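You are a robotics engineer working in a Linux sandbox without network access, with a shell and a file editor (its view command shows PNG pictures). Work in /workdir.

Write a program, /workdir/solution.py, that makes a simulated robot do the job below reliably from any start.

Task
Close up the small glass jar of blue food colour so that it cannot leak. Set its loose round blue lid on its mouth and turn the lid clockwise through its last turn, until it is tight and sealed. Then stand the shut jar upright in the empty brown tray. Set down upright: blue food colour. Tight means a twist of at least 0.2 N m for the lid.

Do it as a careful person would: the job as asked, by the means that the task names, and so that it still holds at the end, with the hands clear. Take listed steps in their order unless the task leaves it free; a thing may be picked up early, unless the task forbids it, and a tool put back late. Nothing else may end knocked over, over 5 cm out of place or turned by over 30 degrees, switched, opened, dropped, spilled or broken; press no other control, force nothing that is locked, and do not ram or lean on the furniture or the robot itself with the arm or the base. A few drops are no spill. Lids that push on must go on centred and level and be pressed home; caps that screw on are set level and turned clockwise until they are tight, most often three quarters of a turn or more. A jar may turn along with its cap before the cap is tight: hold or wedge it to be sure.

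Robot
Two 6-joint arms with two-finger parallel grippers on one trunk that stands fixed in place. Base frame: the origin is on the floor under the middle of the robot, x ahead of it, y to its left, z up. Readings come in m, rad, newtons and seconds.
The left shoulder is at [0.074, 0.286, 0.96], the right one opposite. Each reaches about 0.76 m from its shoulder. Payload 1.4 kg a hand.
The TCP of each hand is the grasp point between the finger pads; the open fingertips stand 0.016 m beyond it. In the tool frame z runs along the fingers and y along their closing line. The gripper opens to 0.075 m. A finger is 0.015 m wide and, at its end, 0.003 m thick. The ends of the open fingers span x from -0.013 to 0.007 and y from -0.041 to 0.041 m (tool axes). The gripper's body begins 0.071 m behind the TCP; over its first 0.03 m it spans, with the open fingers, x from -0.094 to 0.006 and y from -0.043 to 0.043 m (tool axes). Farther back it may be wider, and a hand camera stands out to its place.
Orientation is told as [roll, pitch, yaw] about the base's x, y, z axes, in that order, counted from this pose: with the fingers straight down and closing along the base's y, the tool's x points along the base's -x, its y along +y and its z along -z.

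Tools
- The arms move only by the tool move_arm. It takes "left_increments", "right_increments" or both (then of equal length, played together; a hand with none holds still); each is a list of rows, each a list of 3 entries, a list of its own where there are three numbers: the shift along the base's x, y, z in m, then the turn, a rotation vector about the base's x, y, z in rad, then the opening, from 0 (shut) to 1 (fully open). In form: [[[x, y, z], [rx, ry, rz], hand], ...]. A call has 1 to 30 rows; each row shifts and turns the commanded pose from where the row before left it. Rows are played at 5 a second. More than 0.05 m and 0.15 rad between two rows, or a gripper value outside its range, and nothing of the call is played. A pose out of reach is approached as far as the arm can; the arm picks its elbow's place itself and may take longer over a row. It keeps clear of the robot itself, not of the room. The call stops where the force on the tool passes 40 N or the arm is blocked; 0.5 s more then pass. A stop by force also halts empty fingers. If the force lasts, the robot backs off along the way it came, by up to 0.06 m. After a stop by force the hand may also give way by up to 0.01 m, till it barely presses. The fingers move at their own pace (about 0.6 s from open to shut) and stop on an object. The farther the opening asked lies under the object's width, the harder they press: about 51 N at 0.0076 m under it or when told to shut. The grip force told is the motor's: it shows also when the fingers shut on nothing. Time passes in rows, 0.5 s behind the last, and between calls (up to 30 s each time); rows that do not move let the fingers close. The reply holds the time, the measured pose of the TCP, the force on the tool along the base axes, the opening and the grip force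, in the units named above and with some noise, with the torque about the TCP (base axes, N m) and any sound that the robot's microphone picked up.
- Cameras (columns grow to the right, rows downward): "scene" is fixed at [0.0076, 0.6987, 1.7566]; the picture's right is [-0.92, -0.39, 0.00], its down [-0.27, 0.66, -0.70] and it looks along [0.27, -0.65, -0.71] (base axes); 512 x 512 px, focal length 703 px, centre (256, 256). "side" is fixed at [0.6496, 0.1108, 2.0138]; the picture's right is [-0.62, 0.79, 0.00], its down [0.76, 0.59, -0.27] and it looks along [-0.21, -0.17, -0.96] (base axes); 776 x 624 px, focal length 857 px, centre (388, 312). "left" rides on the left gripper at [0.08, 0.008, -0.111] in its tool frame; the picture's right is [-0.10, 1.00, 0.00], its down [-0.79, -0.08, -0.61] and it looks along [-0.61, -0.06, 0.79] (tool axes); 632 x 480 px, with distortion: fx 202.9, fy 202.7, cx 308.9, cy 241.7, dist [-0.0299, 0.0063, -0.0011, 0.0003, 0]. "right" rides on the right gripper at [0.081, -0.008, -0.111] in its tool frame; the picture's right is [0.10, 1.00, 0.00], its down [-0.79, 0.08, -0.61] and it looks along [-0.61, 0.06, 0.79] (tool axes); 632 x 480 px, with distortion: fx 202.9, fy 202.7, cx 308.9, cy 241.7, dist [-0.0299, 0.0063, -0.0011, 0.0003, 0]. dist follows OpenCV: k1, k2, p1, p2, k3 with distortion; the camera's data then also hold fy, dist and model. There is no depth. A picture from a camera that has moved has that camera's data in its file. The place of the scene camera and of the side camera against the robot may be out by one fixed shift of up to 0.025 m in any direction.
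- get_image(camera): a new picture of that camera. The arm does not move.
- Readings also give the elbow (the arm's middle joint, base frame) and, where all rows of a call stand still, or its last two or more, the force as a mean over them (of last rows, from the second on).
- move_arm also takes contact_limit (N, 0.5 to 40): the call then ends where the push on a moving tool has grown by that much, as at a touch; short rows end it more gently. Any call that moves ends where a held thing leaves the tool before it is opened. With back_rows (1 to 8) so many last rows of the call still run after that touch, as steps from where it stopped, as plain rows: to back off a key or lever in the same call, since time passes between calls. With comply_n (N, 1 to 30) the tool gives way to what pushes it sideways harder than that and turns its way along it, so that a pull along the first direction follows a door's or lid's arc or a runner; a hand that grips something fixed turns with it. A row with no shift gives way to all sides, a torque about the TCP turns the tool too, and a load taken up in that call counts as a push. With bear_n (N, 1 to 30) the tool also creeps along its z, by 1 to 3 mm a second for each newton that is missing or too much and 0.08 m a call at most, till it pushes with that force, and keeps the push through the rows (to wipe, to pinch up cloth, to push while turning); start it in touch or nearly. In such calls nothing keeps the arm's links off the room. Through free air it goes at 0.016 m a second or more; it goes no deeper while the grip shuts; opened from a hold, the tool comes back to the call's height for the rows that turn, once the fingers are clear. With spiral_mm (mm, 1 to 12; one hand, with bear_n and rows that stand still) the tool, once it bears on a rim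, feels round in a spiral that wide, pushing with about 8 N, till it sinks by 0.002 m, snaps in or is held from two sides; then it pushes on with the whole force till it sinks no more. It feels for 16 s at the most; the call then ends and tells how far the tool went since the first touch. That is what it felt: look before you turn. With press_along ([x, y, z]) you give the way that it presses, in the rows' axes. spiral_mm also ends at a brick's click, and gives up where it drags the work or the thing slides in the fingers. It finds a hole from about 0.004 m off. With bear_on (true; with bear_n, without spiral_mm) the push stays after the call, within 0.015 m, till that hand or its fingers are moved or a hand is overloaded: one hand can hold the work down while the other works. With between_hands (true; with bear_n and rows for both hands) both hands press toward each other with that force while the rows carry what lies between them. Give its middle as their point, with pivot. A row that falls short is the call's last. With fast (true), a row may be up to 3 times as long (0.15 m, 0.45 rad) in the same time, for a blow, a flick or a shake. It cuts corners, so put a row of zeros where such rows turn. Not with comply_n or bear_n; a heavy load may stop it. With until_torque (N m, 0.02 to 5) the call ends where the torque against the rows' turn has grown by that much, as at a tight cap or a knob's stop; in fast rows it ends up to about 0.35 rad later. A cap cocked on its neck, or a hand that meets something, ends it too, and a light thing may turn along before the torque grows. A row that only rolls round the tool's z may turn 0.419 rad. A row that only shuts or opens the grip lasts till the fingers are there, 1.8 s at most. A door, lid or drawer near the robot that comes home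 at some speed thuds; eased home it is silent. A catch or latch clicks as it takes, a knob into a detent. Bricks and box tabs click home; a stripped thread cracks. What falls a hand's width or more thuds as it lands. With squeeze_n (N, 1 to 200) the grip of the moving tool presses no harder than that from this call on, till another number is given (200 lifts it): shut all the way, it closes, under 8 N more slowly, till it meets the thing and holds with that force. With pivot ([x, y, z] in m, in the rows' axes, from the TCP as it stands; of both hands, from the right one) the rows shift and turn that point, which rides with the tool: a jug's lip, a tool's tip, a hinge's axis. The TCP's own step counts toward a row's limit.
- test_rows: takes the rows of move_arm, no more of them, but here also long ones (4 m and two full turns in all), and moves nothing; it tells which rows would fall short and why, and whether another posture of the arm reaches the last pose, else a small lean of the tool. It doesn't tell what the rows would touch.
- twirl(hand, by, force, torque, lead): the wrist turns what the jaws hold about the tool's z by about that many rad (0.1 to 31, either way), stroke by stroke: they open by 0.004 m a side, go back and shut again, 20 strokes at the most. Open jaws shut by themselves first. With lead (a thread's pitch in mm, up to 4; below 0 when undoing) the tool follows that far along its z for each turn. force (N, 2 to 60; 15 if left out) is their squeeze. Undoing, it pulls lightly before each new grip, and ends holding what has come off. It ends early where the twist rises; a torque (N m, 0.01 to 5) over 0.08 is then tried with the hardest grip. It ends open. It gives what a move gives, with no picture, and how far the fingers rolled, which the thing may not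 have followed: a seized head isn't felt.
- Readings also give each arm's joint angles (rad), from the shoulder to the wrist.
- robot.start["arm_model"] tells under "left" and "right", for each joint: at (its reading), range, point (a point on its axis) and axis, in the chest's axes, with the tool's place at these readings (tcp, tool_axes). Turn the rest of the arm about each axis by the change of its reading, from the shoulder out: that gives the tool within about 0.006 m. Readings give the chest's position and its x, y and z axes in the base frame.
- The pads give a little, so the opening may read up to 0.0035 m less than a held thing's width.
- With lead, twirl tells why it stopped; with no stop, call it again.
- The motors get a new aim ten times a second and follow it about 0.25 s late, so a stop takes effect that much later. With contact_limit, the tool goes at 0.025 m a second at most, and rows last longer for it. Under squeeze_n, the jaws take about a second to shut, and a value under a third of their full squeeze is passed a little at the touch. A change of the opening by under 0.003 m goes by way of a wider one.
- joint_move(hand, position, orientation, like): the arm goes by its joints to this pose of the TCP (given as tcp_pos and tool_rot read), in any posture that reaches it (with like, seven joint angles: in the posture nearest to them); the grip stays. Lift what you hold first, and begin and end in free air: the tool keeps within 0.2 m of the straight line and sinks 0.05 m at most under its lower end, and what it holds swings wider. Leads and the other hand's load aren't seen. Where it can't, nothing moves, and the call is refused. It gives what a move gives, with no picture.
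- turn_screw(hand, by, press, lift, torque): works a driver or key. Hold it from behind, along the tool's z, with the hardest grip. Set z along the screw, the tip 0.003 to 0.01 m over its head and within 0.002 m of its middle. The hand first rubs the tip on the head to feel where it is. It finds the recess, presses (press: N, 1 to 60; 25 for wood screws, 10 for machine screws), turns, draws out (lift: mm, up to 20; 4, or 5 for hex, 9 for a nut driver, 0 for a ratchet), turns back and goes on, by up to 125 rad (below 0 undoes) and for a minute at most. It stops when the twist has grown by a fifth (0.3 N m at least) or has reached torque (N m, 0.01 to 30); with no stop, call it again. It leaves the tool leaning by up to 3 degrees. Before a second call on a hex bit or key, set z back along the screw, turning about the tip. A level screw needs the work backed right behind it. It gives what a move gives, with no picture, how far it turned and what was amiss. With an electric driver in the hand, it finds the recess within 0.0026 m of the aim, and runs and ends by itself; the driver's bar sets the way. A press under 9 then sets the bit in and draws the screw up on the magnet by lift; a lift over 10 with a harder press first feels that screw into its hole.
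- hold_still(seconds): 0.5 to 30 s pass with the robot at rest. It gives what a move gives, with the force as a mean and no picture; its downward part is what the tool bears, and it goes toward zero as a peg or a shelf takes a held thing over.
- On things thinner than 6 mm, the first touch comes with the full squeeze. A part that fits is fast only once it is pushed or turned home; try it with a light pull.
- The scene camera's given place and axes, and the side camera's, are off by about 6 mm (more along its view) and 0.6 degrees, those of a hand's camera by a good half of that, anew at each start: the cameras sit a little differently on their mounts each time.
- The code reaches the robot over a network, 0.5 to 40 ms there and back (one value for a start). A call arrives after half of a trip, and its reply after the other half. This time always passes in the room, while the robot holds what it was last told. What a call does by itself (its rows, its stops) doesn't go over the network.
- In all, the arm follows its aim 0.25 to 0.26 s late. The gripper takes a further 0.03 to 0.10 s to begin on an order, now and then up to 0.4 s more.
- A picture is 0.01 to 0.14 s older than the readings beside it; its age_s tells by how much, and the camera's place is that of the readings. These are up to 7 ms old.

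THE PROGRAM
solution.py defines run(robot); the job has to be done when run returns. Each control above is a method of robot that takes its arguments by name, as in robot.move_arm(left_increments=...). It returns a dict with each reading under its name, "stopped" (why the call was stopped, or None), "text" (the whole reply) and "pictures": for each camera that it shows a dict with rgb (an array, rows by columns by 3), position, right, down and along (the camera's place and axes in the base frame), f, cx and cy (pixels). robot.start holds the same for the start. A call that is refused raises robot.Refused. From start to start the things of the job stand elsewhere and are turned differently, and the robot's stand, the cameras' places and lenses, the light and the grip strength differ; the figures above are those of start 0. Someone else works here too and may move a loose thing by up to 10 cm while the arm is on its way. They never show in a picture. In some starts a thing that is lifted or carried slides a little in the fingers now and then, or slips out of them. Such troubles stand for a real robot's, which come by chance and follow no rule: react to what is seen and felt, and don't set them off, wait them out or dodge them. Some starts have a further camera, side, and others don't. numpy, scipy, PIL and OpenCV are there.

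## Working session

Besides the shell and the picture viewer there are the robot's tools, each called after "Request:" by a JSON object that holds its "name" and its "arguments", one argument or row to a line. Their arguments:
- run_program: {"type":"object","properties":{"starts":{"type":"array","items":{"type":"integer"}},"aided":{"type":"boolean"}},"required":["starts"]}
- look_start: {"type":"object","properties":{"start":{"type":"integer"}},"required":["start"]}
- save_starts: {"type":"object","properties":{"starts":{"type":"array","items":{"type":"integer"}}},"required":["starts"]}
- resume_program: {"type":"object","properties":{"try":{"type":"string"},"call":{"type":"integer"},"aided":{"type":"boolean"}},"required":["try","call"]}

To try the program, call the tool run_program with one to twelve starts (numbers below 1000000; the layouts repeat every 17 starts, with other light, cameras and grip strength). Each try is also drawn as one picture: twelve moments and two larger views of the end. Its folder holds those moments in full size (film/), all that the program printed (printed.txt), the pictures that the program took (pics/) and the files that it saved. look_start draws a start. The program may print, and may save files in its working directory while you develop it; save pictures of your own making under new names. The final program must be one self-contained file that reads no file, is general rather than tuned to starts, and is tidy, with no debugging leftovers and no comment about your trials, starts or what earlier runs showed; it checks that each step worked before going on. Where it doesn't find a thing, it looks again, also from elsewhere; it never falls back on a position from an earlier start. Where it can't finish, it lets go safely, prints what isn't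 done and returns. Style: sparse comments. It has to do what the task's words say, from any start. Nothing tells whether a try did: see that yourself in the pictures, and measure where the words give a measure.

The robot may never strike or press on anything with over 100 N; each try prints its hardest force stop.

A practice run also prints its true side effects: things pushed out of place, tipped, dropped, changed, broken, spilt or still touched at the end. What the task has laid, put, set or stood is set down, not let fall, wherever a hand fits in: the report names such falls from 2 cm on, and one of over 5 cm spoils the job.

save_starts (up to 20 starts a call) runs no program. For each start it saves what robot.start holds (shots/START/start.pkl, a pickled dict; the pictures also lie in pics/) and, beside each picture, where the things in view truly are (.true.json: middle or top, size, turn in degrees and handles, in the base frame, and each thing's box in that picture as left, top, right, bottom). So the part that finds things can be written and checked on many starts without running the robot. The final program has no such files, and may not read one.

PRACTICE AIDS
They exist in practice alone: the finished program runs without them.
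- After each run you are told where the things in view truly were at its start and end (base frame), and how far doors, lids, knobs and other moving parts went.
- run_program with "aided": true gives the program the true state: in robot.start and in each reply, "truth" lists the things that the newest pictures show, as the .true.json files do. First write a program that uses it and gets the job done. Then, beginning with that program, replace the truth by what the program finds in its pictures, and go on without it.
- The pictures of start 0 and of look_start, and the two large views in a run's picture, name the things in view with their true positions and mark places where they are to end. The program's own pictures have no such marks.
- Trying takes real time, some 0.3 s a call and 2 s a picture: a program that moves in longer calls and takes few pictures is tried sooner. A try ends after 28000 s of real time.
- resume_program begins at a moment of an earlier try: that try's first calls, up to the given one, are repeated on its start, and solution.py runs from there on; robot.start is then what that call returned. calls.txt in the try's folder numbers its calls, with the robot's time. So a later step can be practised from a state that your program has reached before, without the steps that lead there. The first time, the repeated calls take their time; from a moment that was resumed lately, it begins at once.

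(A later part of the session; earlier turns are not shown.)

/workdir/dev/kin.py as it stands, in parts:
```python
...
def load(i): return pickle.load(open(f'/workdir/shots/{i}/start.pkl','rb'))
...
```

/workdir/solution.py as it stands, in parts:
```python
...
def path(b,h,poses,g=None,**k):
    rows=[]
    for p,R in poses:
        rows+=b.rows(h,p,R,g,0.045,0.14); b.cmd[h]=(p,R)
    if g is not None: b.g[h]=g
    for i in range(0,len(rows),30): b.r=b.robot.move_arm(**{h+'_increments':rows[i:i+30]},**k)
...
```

```bash
cd /workdir; mkdir -p src; cat > src/a_head.py <<'E'
"""Cap the jar of blue food colour and stand it in the empty brown tray.

The right hand holds the jar low and flat near the table's edge, where its camera can hang
clear. The left hand seats the lid, turns it tight in strokes and carries the jar to the tray.
All cameras are registered on the pattern of the tablecloth.
"""
import itertools

import cv2
import numpy as np
from scipy.optimize import least_squares
from scipy.spatial.distance import cdist
from scipy.spatial.transform import Rotation

TABLE = 0.76
JAR_R, JAR_H, NECK_R, LIQUID_H = 0.0215, 0.100, 0.0162, 0.055
LID_R, LID_H = 0.0195, 0.018
TRAY_HALF, TRAY_RIM, TRAY_FLOOR = np.array([0.1055, 0.146]), 0.017, 0.003
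OPEN = 0.075
UP = np.array([0.0, 0.0, 1.0])
DOWN = np.diag([-1.0, 1.0, -1.0])
rad = np.radians
norm = np.linalg.norm


class Trouble(Exception):
    """A step did not work."""


def rot(vector):
    return Rotation.from_rotvec(vector).as_matrix()


def rotvec(matrix):
    return Rotation.from_matrix(matrix).as_rotvec()


def about(axis, angle):
    angle = np.asarray(angle, float)
    i, j = (axis + 1) % 3, (axis + 2) % 3
    m = np.zeros(angle.shape + (3, 3))
    m[..., axis, axis] = 1
    m[..., i, i] = m[..., j, j] = np.cos(angle)
    m[..., j, i] = np.sin(angle)
    m[..., i, j] = -np.sin(angle)
    return m


def aimed(heading, tilt):
    """Tool axes with a level closing line and the fingers tilted from straight down."""
    return about(2, heading) @ about(1, -np.asarray(tilt)) @ DOWN


def level(heading):
    return np.stack([np.cos(heading), np.sin(heading), np.zeros_like(heading)], -1)


def heading_of(axes):
    return np.arctan2(-axes[0, 1], axes[1, 1])


def at(place, height):
    return np.array([place[0], place[1], TABLE + height])


def wrap(angle):
    return (angle + np.pi) % (2 * np.pi) - np.pi


E
cat > src/b_arm.py <<'E'
class Kinematics:
    """Closed-form model of one arm: base turn, three pitches, wrist yaw and roll."""

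    def __init__(self, start, name):
        model, used = start["arm_model"][name], [0, 1, 3, 4, 5, 6]
        chest, origin = np.array(start["chest axes"]), np.array(start["chest position"])
        points = np.array(model["point"])[used] @ chest + origin
        axes = np.array(model["axis"])[used] @ chest
        tcp = np.array(model["tcp"]) @ chest + origin
        tool = Rotation.from_matrix((np.array(model["tool_axes"]) @ chest).T).as_matrix()
        wrist = points[5] + axes[5] * ((points[4] - points[5]) @ axes[5])
        self.base = points[0] * [1, 1, 0]
        self.tcp = (tcp - wrist) @ tool
        turn = np.arctan2(*(wrist - self.base)[1::-1])
        flat = (np.vstack([points[1:4], wrist]) - self.base) @ about(2, turn)
        pitch = self.wrist_angles(turn, tool)[0]
        self.shoulder = flat[0] * [1, 0, 1]
        self.upper, self.fore = norm(np.diff(flat[:3], axis=0), axis=1)
        self.link = ((flat[3] - flat[2]) * [1, 0, 1]) @ about(1, pitch)
        q = self.solve(tcp, tool)
        sign = np.sign(np.sum(self.forward(q)[3] * axes, axis=1))
        span = np.array(model["range"])[used] - np.array(model["at"])[used, None]
        self.low, self.high = np.sort(q[:, None] + sign[:, None] * span, axis=1).T

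    @staticmethod
    def wrist_angles(turn, axes):
        m = DOWN @ about(2, -turn) @ axes
        return (np.arctan2(m[..., 0, 2], m[..., 2, 2]), np.arcsin(np.clip(-m[..., 1, 2], -1, 1)),
                np.arctan2(m[..., 1, 0], m[..., 1, 1]))

    def solve(self, place, axes):
        wrist = place - axes @ self.tcp - self.base
        turn = np.arctan2(wrist[..., 1], wrist[..., 0])
        pitch, yaw, roll = self.wrist_angles(turn, axes)
        back = about(1, pitch) @ self.link + self.shoulder
        out = np.hypot(wrist[..., 0], wrist[..., 1]) - back[..., 0]
        up = wrist[..., 2] - back[..., 2]
        a, b = self.upper, self.fore
        elbow = np.arccos(np.clip((out ** 2 + up ** 2 - a * a - b * b) / (2 * a * b), -1, 1))
        lift = np.arctan2(-up, out) - np.arctan2(b * np.sin(elbow), a + b * np.cos(elbow))
        return np.stack([turn, lift, elbow, pitch - lift - elbow, yaw, roll], -1)

    def forward(self, q):
        """TCP, tool axes, and a point and an axis for each joint."""
        turn = about(2, q[0])
        upper, fore, hand = turn @ about(1, np.cumsum(q[1:4]))
        shoulder = self.base + turn @ self.shoulder
        elbow = shoulder + self.upper * upper[:, 0]
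        end = elbow + self.fore * fore[:, 0]
        wrist = end + hand @ self.link
        axes = hand @ DOWN @ about(0, q[4]) @ about(2, q[5])
        side = turn[:, 1]
        return (wrist + axes @ self.tcp, axes, np.array([self.base, shoulder, elbow, end, wrist, wrist]),
                np.array([UP, side, side, side, -hand[:, 0], axes[:, 2]]))

    def jacobian(self, q, point):
        points, axes = self.forward(q)[2:]
        return np.vstack([np.cross(axes, point - points).T, axes.T])

    def room(self, q):
        """How far the joints are from their ends (rad); a straight elbow counts as an end."""
        room = np.minimum(q - self.low, self.high - q)
        room[..., 2] = 0.4 * np.minimum(q[..., 2] - 0.1, self.high[2] - q[..., 2])
        return room.min(-1)

    def bearing(self, place):
        return np.arctan2(place[1] - self.base[1], place[0] - self.base[0])


class Hand:
    """Drives one soft arm. Poses are true ones: the readings with their offsets applied."""

    STIFFNESS = np.array([80.0, 80.0, 80.0, 10.0, 10.0, 10.0])
    PLAY = rad([0.24, 0.68, 0.38, 0.45, 0.28, 0.28])

    def __init__(self, robot, name):
        self.robot, self.name = robot, name
        self.arm = Kinematics(robot.start, name)
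        self.reading = robot.start
        self.shift, self.twist = np.zeros(3), np.eye(3)
        self.mount = np.zeros(6)
        self.command = self.read()
        self.opening = min(self.gap, OPEN)
        self.sag, self.side, self.load = np.zeros(6), np.zeros(6), np.zeros(6)

    def read(self):
        angles = Rotation.from_euler("xyz", self.reading[self.name + "_tool_rot"])
        return np.array(self.reading[self.name + "_tcp_pos"]), angles.as_matrix() @ DOWN

    def refresh(self, seconds=0.5):
        self.reading = self.robot.hold_still(seconds=seconds)

    @property
    def pose(self):
        place, axes = self.read()
        return place + self.shift, axes @ self.twist

    @property
    def gap(self):
        return self.reading[self.name + "_finger_gap"]

    @property
    def q(self):
        return self.arm.solve(*self.read())

    def joints(self, place, axes):
        return self.arm.solve(place - self.shift, axes @ self.twist.T)

    def send(self, targets, **options):
        """Play a list of joint commands."""
        rows = []
        for q in targets:
            place, axes = self.arm.forward(np.clip(q, self.arm.low + 0.01, self.arm.high - 0.01))[:2]
            shift, turn = place - self.command[0], rotvec(axes @ self.command[1].T)
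            n = int(max(norm(shift) / 0.048, norm(turn) / 0.145)) + 1
            rows += [[(shift / n).tolist(), (turn / n).tolist(), self.opening / OPEN]] * n
            self.command = place, axes
        for first in range(0, len(rows), 30):
            self.reading = self.robot.move_arm(**{self.name + "_increments": rows[first:first + 30]}, **options)
            if self.reading["stopped"]:
                self.command = self.read()
                self.side, self.load = np.zeros(6), np.zeros(6)
                raise Trouble(f"the {self.name} arm was stopped: {self.reading['stopped']}")

    def follow(self, path, push=None):
        """Go along joint positions, leading each joint by its friction; push is a force at the TCP."""
        start = last = self.q
        targets = []
        for q in path:
            if self.arm.room(q) < -0.03:
                raise Trouble(f"a pose is out of the {self.name} arm's reach")
            self.side = np.clip(0.7 * self.side + (q - last) / rad(0.25), -1, 1)
            self.load = np.zeros(6)
            if push is not None:
                self.load = push @ self.arm.jacobian(q, self.arm.forward(q)[0])[:3] / self.STIFFNESS
            targets.append(q + self.sag + self.side * self.PLAY + self.load)
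            last = q
        self.send(targets)
        if push is None:
            steady = (np.abs(self.side) > 0.95) & (np.abs(last - start) > rad(1.5))
            self.sag += 0.5 * steady * np.clip(last - self.q, -0.02, 0.02)

    def line(self, place, axes=None, speed=0.12, push=None):
        place0, axes0 = self.pose
        turn = np.zeros(3) if axes is None else rotvec(axes @ axes0.T)
        n = int(max(norm(place - place0) / (0.2 * speed), norm(turn) / 0.1)) + 1
        steps = np.linspace(0, 1, n + 2)[1:]
        steps = 0.5 * steps + 0.25 * (1 - np.cos(np.pi * steps))
        self.follow([self.joints(place0 + t * (place - place0), rot(t * turn) @ axes0) for t in steps], push)

    def swing(self, place, axes):
        """Go by the joints, through free air."""
        start, end = self.q, self.joints(place, axes)
        n = int(max(np.abs(end - start).max() / 0.12, norm(place - self.pose[0]) / 0.035)) + 2
        self.follow(np.linspace(start, end, n + 1)[1:])

    def settle(self, place, axes, within=0.0015, tries=6):
        goal = self.joints(place, axes)
        lever = norm(self.arm.jacobian(goal, place)[:3], axis=0) + 0.05
        lead = np.zeros(6)
        for _ in range(tries):
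            if norm(self.pose[0] - place) < within and norm(rotvec(self.pose[1] @ axes.T)) < 0.015:
                break
            error = goal - self.q
            wanted = np.sign(error) * (np.abs(error) * lever > 0.4 * within)
            lead = np.where(wanted * lead > 0, lead + 0.3 * wanted, 0.75 * wanted)
            self.side = np.clip(lead, -1, 1)
            self.send([np.where(wanted, goal, self.q) + self.sag + lead * self.PLAY])
        return norm(self.pose[0] - place)

    def relax(self):
        self.side, self.load = np.zeros(6), np.zeros(6)
        self.send([self.q + self.sag])

    def grip(self, opening, squeeze=200):
        self.opening = opening
        still = [[0, 0, 0], [0, 0, 0], opening / OPEN]
        for _ in range(4):
            before = self.gap
            self.reading = self.robot.move_arm(**{self.name + "_increments": [still]}, squeeze_n=squeeze)
            if abs(self.gap - opening) < 0.002 or abs(self.gap - before) < 0.0005:
                break
        return self.gap


E
cat > dev/survey_run.py <<'E'
import pickle
def run(robot):
    np.set_printoptions(suppress=True,precision=2,linewidth=200)
    H={n:Hand(robot,n) for n in('left','right')}; log=[]
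    def pic(c):
        r=robot.get_image(camera=c); log.append((c,r['pictures'][c],dict(H[c].reading) if c in H else None,r.get('truth')))
    def go(n,p,az,t):
        h=H[n]; p=np.array(p); R=aimed(rad(az),rad(t)); h.swing(p,R)
        print(n,(h.pose[0]-p)*1e3,np.degrees(h.joints(p,R)-h.q),h.side.round(0),np.degrees(h.sag))
    go('left',[0.33,0.33,1.0],-35,8); go('right',[0.33,-0.33,1.0],35,8)
    for c in robot.start['pictures']: pic(c)
    go('left',[0.43,0.13,1.0],-30,18); pic('left')
    go('left',[0.53,0.02,0.97],-50,32); pic('left')
    go('left',[0.33,0.33,1.0],-35,8)
    go('right',[0.43,-0.17,1.0],25,18); pic('right')
    go('right',[0.52,-0.03,0.97],45,30); pic('right')
    pickle.dump({'start':robot.start,'log':log},open('log.pkl','wb'))
E
cat src/a_head.py src/b_arm.py dev/survey_run.py > solution.py
python3 - <<'E'
import sys,pickle,numpy as np
sys.path.insert(0,'/workdir'); import solution as S
s=pickle.load(open('/workdir/shots/0/start.pkl','rb'))
class R: start=s
for n in('left','right'):
    h=S.Hand(R,n); a=h.arm; print(a.tcp,a.upper,a.fore,a.link,a.shoulder,np.degrees(a.low).round(),np.degrees(a.high).round(),np.degrees(h.q).round())
    q=h.q+np.random.randn(6)*.3; p,Rr=a.forward(q)[:2]; print(np.abs(a.solve(p,Rr)-q).max())
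for p,az,t in[([0.33,0.33,1.0],-35,8),([0.43,0.13,1.0],-30,18),([0.53,0.02,0.97],-50,32)]:
    a=S.Hand(R,'left').arm; print(a.room(a.solve(np.array(p),S.aimed(S.rad(az),S.rad(t)))))
for p,az,t in[([0.43,-0.17,1.0],25,18),([0.52,-0.03,0.97],45,30)]:
    a=S.Hand(R,'right').arm; print(a.room(a.solve(np.array(p),S.aimed(S.rad(az),S.rad(t)))))
E
```

```text
[4.40053061e-02 3.19361971e-07 1.66319045e-01] 0.263987142183251 0.2521852893680073 [ 6.06108370e-05  0.00000000e+00 -7.39823827e-02] [ 0.02001214 -0.          0.96      ] [-173. -178.  -12. -164.  -88. -118.] [148.  28. 161.  12.  88. 118.] [-45. -71.  70.   0.  -0. -45.]
2.220446049250313e-16
[ 4.39339929e-02 -3.80803266e-06  1.66251073e-01] 0.2639920081988212 0.2521610004825965 [ 1.01456844e-05  0.00000000e+00 -7.40065832e-02] [0.02003393 0.         0.96      ] [-148. -178.  -12. -164.  -88. -118.] [173.  28. 161.  12.  88. 118.] [ 14. -79.  81.  -2.   0.  14.]
1.1102230246251565e-16
0.23309639687453165
0.35706099501511324
0.14607732049835948
0.38326802313538955
0.18388708724027247
```

Request:
{"name": "run_program", "arguments": {
  "starts": [17],
  "aided": true
}}

```text
start 17: the program ran to its end; ended at 16 s after 15 calls; force stops 0; side effects: none; picture: runs/010_start17/film.png
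truly, at the start (base frame, m): blue food colour jar middle [0.51, -0.165, 0.81], turned -102.0 degrees; rack tray top [0.273, 0.127, 0.763], turned -153.0 degrees; spare tray middle [0.273, 0.127, 0.768], turned -153.0 degrees; lid middle [0.587, -0.177, 0.769], turned -45.0 degrees; leaf jelly middle [0.429, 0.379, 0.773]; leaf jelly middle [0.395, 0.395, 0.773]; leaf jelly middle [0.465, 0.372, 0.773]; dessert fork middle [0.263, 0.43, 0.767], turned -43.0 degrees; hair tie middle [0.634, 0.076, 0.762]; leaf jelly middle [0.498, 0.357, 0.773]; tall cup middle [0.598, 0.258, 0.783], turned 156.0 degrees; fork tray middle [0.262, 0.446, 0.768], turned -44.0 degrees; leaf jelly middle [0.532, 0.348, 0.773]; leaf jelly middle [0.44, 0.421, 0.773]
truly, at the end (base frame, m): blue food colour jar middle [0.51, -0.165, 0.81], turned -102.0 degrees; rack tray top [0.273, 0.127, 0.763], turned -153.0 degrees; leaf jelly middle [0.395, 0.395, 0.773]; hair tie crimp middle [0.618, 0.059, 0.762], turned -45.0 degrees; lid middle [0.587, -0.177, 0.769], turned -45.0 degrees; leaf jelly middle [0.429, 0.379, 0.773]; dessert fork middle [0.263, 0.43, 0.767], turned -43.0 degrees; hair tie middle [0.634, 0.076, 0.762]; fork tray middle [0.262, 0.446, 0.768], turned -44.0 degrees; leaf jelly middle [0.41, 0.443, 0.773]; leaf jelly middle [0.44, 0.421, 0.773]; leaf jelly middle [0.465, 0.372, 0.773]; dessert fork middle [0.262, 0.463, 0.767], turned 137.0 degrees; hair tie middle [0.7, 0.038, 0.762]; leaf jelly middle [0.475, 0.415, 0.773]; leaf jelly middle [0.498, 0.357, 0.773]
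left [ 1.9  0.1 -1. ] [ 0.14  0.15 -0.38  0.85  0.29  0.3 ] [ 1. -1.  1. -1.  1.  1.] [ 0.07  0.08 -0.19  0.    0.14  0.15]
right [ 0.1 -0.3  0.5] [ 0.08  0.17 -0.05  0.1   0.04  0.07] [-1. -1.  1. -0. -1. -1.] [ 0.04  0.08 -0.03  0.    0.02  0.03]
left [ 1.8 -1.6 -1.8] [ 0.03 -0.54  0.37  0.15 -0.19 -0.05] [-1.  1. -1. -1. -1. -1.] [ 0.09 -0.2  -0.01  0.08  0.05  0.13]
left [ 1.3 -1.2  1.6] [ 0.01 -0.41  1.   -0.29 -0.1   0.05] [-1.  1. -1. -1.  1.  1.] [ 0.09 -0.4   0.49 -0.07 -0.    0.15]
left [-3.9  1.5  0.4] [-0.34  0.78 -0.71 -0.13 -0.02 -0.35] [ 1. -1.  1.  1. -1.  1.] [-0.08 -0.01  0.13 -0.13 -0.01 -0.02]
right [ 1.8  2.2 -3. ] [-0.23 -0.68  0.26  0.24 -0.09 -0.23] [ 1.  1. -1. -1.  1.  1.] [-0.08 -0.26  0.11  0.12 -0.03 -0.08]
right [-0.7 -0.7  1.9] [ 0.03  0.96 -1.39  0.87 -0.01 -0.05] [ 1.  1. -1. -1. -1. -1.] [-0.06  0.22 -0.47  0.56 -0.03 -0.11]
```

```bash
cd /workdir; ls; ls dev src runs; cat src/a_head.py src/b_arm.py
```

```text
dev
mont.py
pics
runs
shots
solution.py
src
start0
summ.py
v
dev:
base.py
base2.py
base3.py
cal1.py
chk.py
clear.py
edge.py
kin.py
ortho.py
p.sh
reach.py
sheet.py
survey_run.py
vis.py

runs:
002_start0
003_start0
004_start9
005_start9
006_start9
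007_start9
008_start9
009_start9
010_start17

src:
a_head.py
b_arm.py
"""Cap the jar of blue food colour and stand it in the empty brown tray.

The right hand holds the jar low and flat near the table's edge, where its camera can hang
clear. The left hand seats the lid, turns it tight in strokes and carries the jar to the tray.
All cameras are registered on the pattern of the tablecloth.
"""
import itertools

import cv2
import numpy as np
from scipy.optimize import least_squares
from scipy.spatial.distance import cdist
from scipy.spatial.transform import Rotation

TABLE = 0.76
JAR_R, JAR_H, NECK_R, LIQUID_H = 0.0215, 0.100, 0.0162, 0.055
LID_R, LID_H = 0.0195, 0.018
TRAY_HALF, TRAY_RIM, TRAY_FLOOR = np.array([0.1055, 0.146]), 0.017, 0.003
OPEN = 0.075
UP = np.array([0.0, 0.0, 1.0])
DOWN = np.diag([-1.0, 1.0, -1.0])
rad = np.radians
norm = np.linalg.norm


class Trouble(Exception):
    """A step did not work."""


def rot(vector):
    return Rotation.from_rotvec(vector).as_matrix()


def rotvec(matrix):
    return Rotation.from_matrix(matrix).as_rotvec()


def about(axis, angle):
    angle = np.asarray(angle, float)
    i, j = (axis + 1) % 3, (axis + 2) % 3
    m = np.zeros(angle.shape + (3, 3))
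    m[..., axis, axis] = 1
    m[..., i, i] = m[..., j, j] = np.cos(angle)
    m[..., j, i] = np.sin(angle)
    m[..., i, j] = -np.sin(angle)
    return m


def aimed(heading, tilt):
    """Tool axes with a level closing line and the fingers tilted from straight down."""
    return about(2, heading) @ about(1, -np.asarray(tilt)) @ DOWN


def level(heading):
    return np.stack([np.cos(heading), np.sin(heading), np.zeros_like(heading)], -1)


def heading_of(axes):
    return np.arctan2(-axes[0, 1], axes[1, 1])


def at(place, height):
    return np.array([place[0], place[1], TABLE + height])


def wrap(angle):
    return (angle + np.pi) % (2 * np.pi) - np.pi


class Kinematics:
    """Closed-form model of one arm: base turn, three pitches, wrist yaw and roll."""

    def __init__(self, start, name):
        model, used = start["arm_model"][name], [0, 1, 3, 4, 5, 6]
        chest, origin = np.array(start["chest axes"]), np.array(start["chest position"])
        points = np.array(model["point"])[used] @ chest + origin
        axes = np.array(model["axis"])[used] @ chest
        tcp = np.array(model["tcp"]) @ chest + origin
        tool = Rotation.from_matrix((np.array(model["tool_axes"]) @ chest).T).as_matrix()
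        wrist = points[5] + axes[5] * ((points[4] - points[5]) @ axes[5])
        self.base = points[0] * [1, 1, 0]
        self.tcp = (tcp - wrist) @ tool
        turn = np.arctan2(*(wrist - self.base)[1::-1])
        flat = (np.vstack([points[1:4], wrist]) - self.base) @ about(2, turn)
        pitch = self.wrist_angles(turn, tool)[0]
        self.shoulder = flat[0] * [1, 0, 1]
        self.upper, self.fore = norm(np.diff(flat[:3], axis=0), axis=1)
        self.link = ((flat[3] - flat[2]) * [1, 0, 1]) @ about(1, pitch)
        q = self.solve(tcp, tool)
        sign = np.sign(np.sum(self.forward(q)[3] * axes, axis=1))
        span = np.array(model["range"])[used] - np.array(model["at"])[used, None]
        self.low, self.high = np.sort(q[:, None] + sign[:, None] * span, axis=1).T

    @staticmethod
    def wrist_angles(turn, axes):
        m = DOWN @ about(2, -turn) @ axes
        return (np.arctan2(m[..., 0, 2], m[..., 2, 2]), np.arcsin(np.clip(-m[..., 1, 2], -1, 1)),
                np.arctan2(m[..., 1, 0], m[..., 1, 1]))

    def solve(self, place, axes):
        wrist = place - axes @ self.tcp - self.base
        turn = np.arctan2(wrist[..., 1], wrist[..., 0])
        pitch, yaw, roll = self.wrist_angles(turn, axes)
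        back = about(1, pitch) @ self.link + self.shoulder
        out = np.hypot(wrist[..., 0], wrist[..., 1]) - back[..., 0]
        up = wrist[..., 2] - back[..., 2]
        a, b = self.upper, self.fore
        elbow = np.arccos(np.clip((out ** 2 + up ** 2 - a * a - b * b) / (2 * a * b), -1, 1))
        lift = np.arctan2(-up, out) - np.arctan2(b * np.sin(elbow), a + b * np.cos(elbow))
        return np.stack([turn, lift, elbow, pitch - lift - elbow, yaw, roll], -1)

    def forward(self, q):
        """TCP, tool axes, and a point and an axis for each joint."""
        turn = about(2, q[0])
        upper, fore, hand = turn @ about(1, np.cumsum(q[1:4]))
        shoulder = self.base + turn @ self.shoulder
        elbow = shoulder + self.upper * upper[:, 0]
        end = elbow + self.fore * fore[:, 0]
        wrist = end + hand @ self.link
        axes = hand @ DOWN @ about(0, q[4]) @ about(2, q[5])
        side = turn[:, 1]
        return (wrist + axes @ self.tcp, axes, np.array([self.base, shoulder, elbow, end, wrist, wrist]),
                np.array([UP, side, side, side, -hand[:, 0], axes[:, 2]]))

    def jacobian(self, q, point):
        points, axes = self.forward(q)[2:]
        return np.vstack([np.cross(axes, point - points).T, axes.T])

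    def room(self, q):
        """How far the joints are from their ends (rad); a straight elbow counts as an end."""
        room = np.minimum(q - self.low, self.high - q)
        room[..., 2] = 0.4 * np.minimum(q[..., 2] - 0.1, self.high[2] - q[..., 2])
        return room.min(-1)

    def bearing(self, place):
        return np.arctan2(place[1] - self.base[1], place[0] - self.base[0])


class Hand:
    """Drives one soft arm. Poses are true ones: the readings with their offsets applied."""

    STIFFNESS = np.array([80.0, 80.0, 80.0, 10.0, 10.0, 10.0])
    PLAY = rad([0.24, 0.68, 0.38, 0.45, 0.28, 0.28])

    def __init__(self, robot, name):
        self.robot, self.name = robot, name
        self.arm = Kinematics(robot.start, name)
        self.reading = robot.start
        self.shift, self.twist = np.zeros(3), np.eye(3)
        self.mount = np.zeros(6)
        self.command = self.read()
        self.opening = min(self.gap, OPEN)
        self.sag, self.side, self.load = np.zeros(6), np.zeros(6), np.zeros(6)

    def read(self):
        angles = Rotation.from_euler("xyz", self.reading[self.name + "_tool_rot"])
        return np.array(self.reading[self.name + "_tcp_pos"]), angles.as_matrix() @ DOWN

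    def refresh(self, seconds=0.5):
        self.reading = self.robot.hold_still(seconds=seconds)

    @property
    def pose(self):
        place, axes = self.read()
        return place + self.shift, axes @ self.twist

    @property
    def gap(self):
        return self.reading[self.name + "_finger_gap"]

    @property
    def q(self):
        return self.arm.solve(*self.read())

    def joints(self, place, axes):
        return self.arm.solve(place - self.shift, axes @ self.twist.T)

    def send(self, targets, **options):
        """Play a list of joint commands."""
        rows = []
        for q in targets:
            place, axes = self.arm.forward(np.clip(q, self.arm.low + 0.01, self.arm.high - 0.01))[:2]
            shift, turn = place - self.command[0], rotvec(axes @ self.command[1].T)
            n = int(max(norm(shift) / 0.048, norm(turn) / 0.145)) + 1
            rows += [[(shift / n).tolist(), (turn / n).tolist(), self.opening / OPEN]] * n
            self.command = place, axes
        for first in range(0, len(rows), 30):
            self.reading = self.robot.move_arm(**{self.name + "_increments": rows[first:first + 30]}, **options)
            if self.reading["stopped"]:
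                self.command = self.read()
                self.side, self.load = np.zeros(6), np.zeros(6)
                raise Trouble(f"the {self.name} arm was stopped: {self.reading['stopped']}")

    def follow(self, path, push=None):
        """Go along joint positions, leading each joint by its friction; push is a force at the TCP."""
        start = last = self.q
        targets = []
        for q in path:
            if self.arm.room(q) < -0.03:
                raise Trouble(f"a pose is out of the {self.name} arm's reach")
            self.side = np.clip(0.7 * self.side + (q - last) / rad(0.25), -1, 1)
            self.load = np.zeros(6)
            if push is not None:
                self.load = push @ self.arm.jacobian(q, self.arm.forward(q)[0])[:3] / self.STIFFNESS
            targets.append(q + self.sag + self.side * self.PLAY + self.load)
            last = q
        self.send(targets)
        if push is None:
            steady = (np.abs(self.side) > 0.95) & (np.abs(last - start) > rad(1.5))
            self.sag += 0.5 * steady * np.clip(last - self.q, -0.02, 0.02)

    def line(self, place, axes=None, speed=0.12, push=None):
        place0, axes0 = self.pose
        turn = np.zeros(3) if axes is None else rotvec(axes @ axes0.T)
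        n = int(max(norm(place - place0) / (0.2 * speed), norm(turn) / 0.1)) + 1
        steps = np.linspace(0, 1, n + 2)[1:]
        steps = 0.5 * steps + 0.25 * (1 - np.cos(np.pi * steps))
        self.follow([self.joints(place0 + t * (place - place0), rot(t * turn) @ axes0) for t in steps], push)

    def swing(self, place, axes):
        """Go by the joints, through free air."""
        start, end = self.q, self.joints(place, axes)
        n = int(max(np.abs(end - start).max() / 0.12, norm(place - self.pose[0]) / 0.035)) + 2
        self.follow(np.linspace(start, end, n + 1)[1:])

    def settle(self, place, axes, within=0.0015, tries=6):
        goal = self.joints(place, axes)
        lever = norm(self.arm.jacobian(goal, place)[:3], axis=0) + 0.05
        lead = np.zeros(6)
        for _ in range(tries):
            if norm(self.pose[0] - place) < within and norm(rotvec(self.pose[1] @ axes.T)) < 0.015:
                break
            error = goal - self.q
            wanted = np.sign(error) * (np.abs(error) * lever > 0.4 * within)
            lead = np.where(wanted * lead > 0, lead + 0.3 * wanted, 0.75 * wanted)
            self.side = np.clip(lead, -1, 1)
            self.send([np.where(wanted, goal, self.q) + self.sag + lead * self.PLAY])
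        return norm(self.pose[0] - place)

    def relax(self):
        self.side, self.load = np.zeros(6), np.zeros(6)
        self.send([self.q + self.sag])

    def grip(self, opening, squeeze=200):
        self.opening = opening
        still = [[0, 0, 0], [0, 0, 0], opening / OPEN]
        for _ in range(4):
            before = self.gap
            self.reading = self.robot.move_arm(**{self.name + "_increments": [still]}, squeeze_n=squeeze)
            if abs(self.gap - opening) < 0.002 or abs(self.gap - before) < 0.0005:
                break
        return self.gap
```

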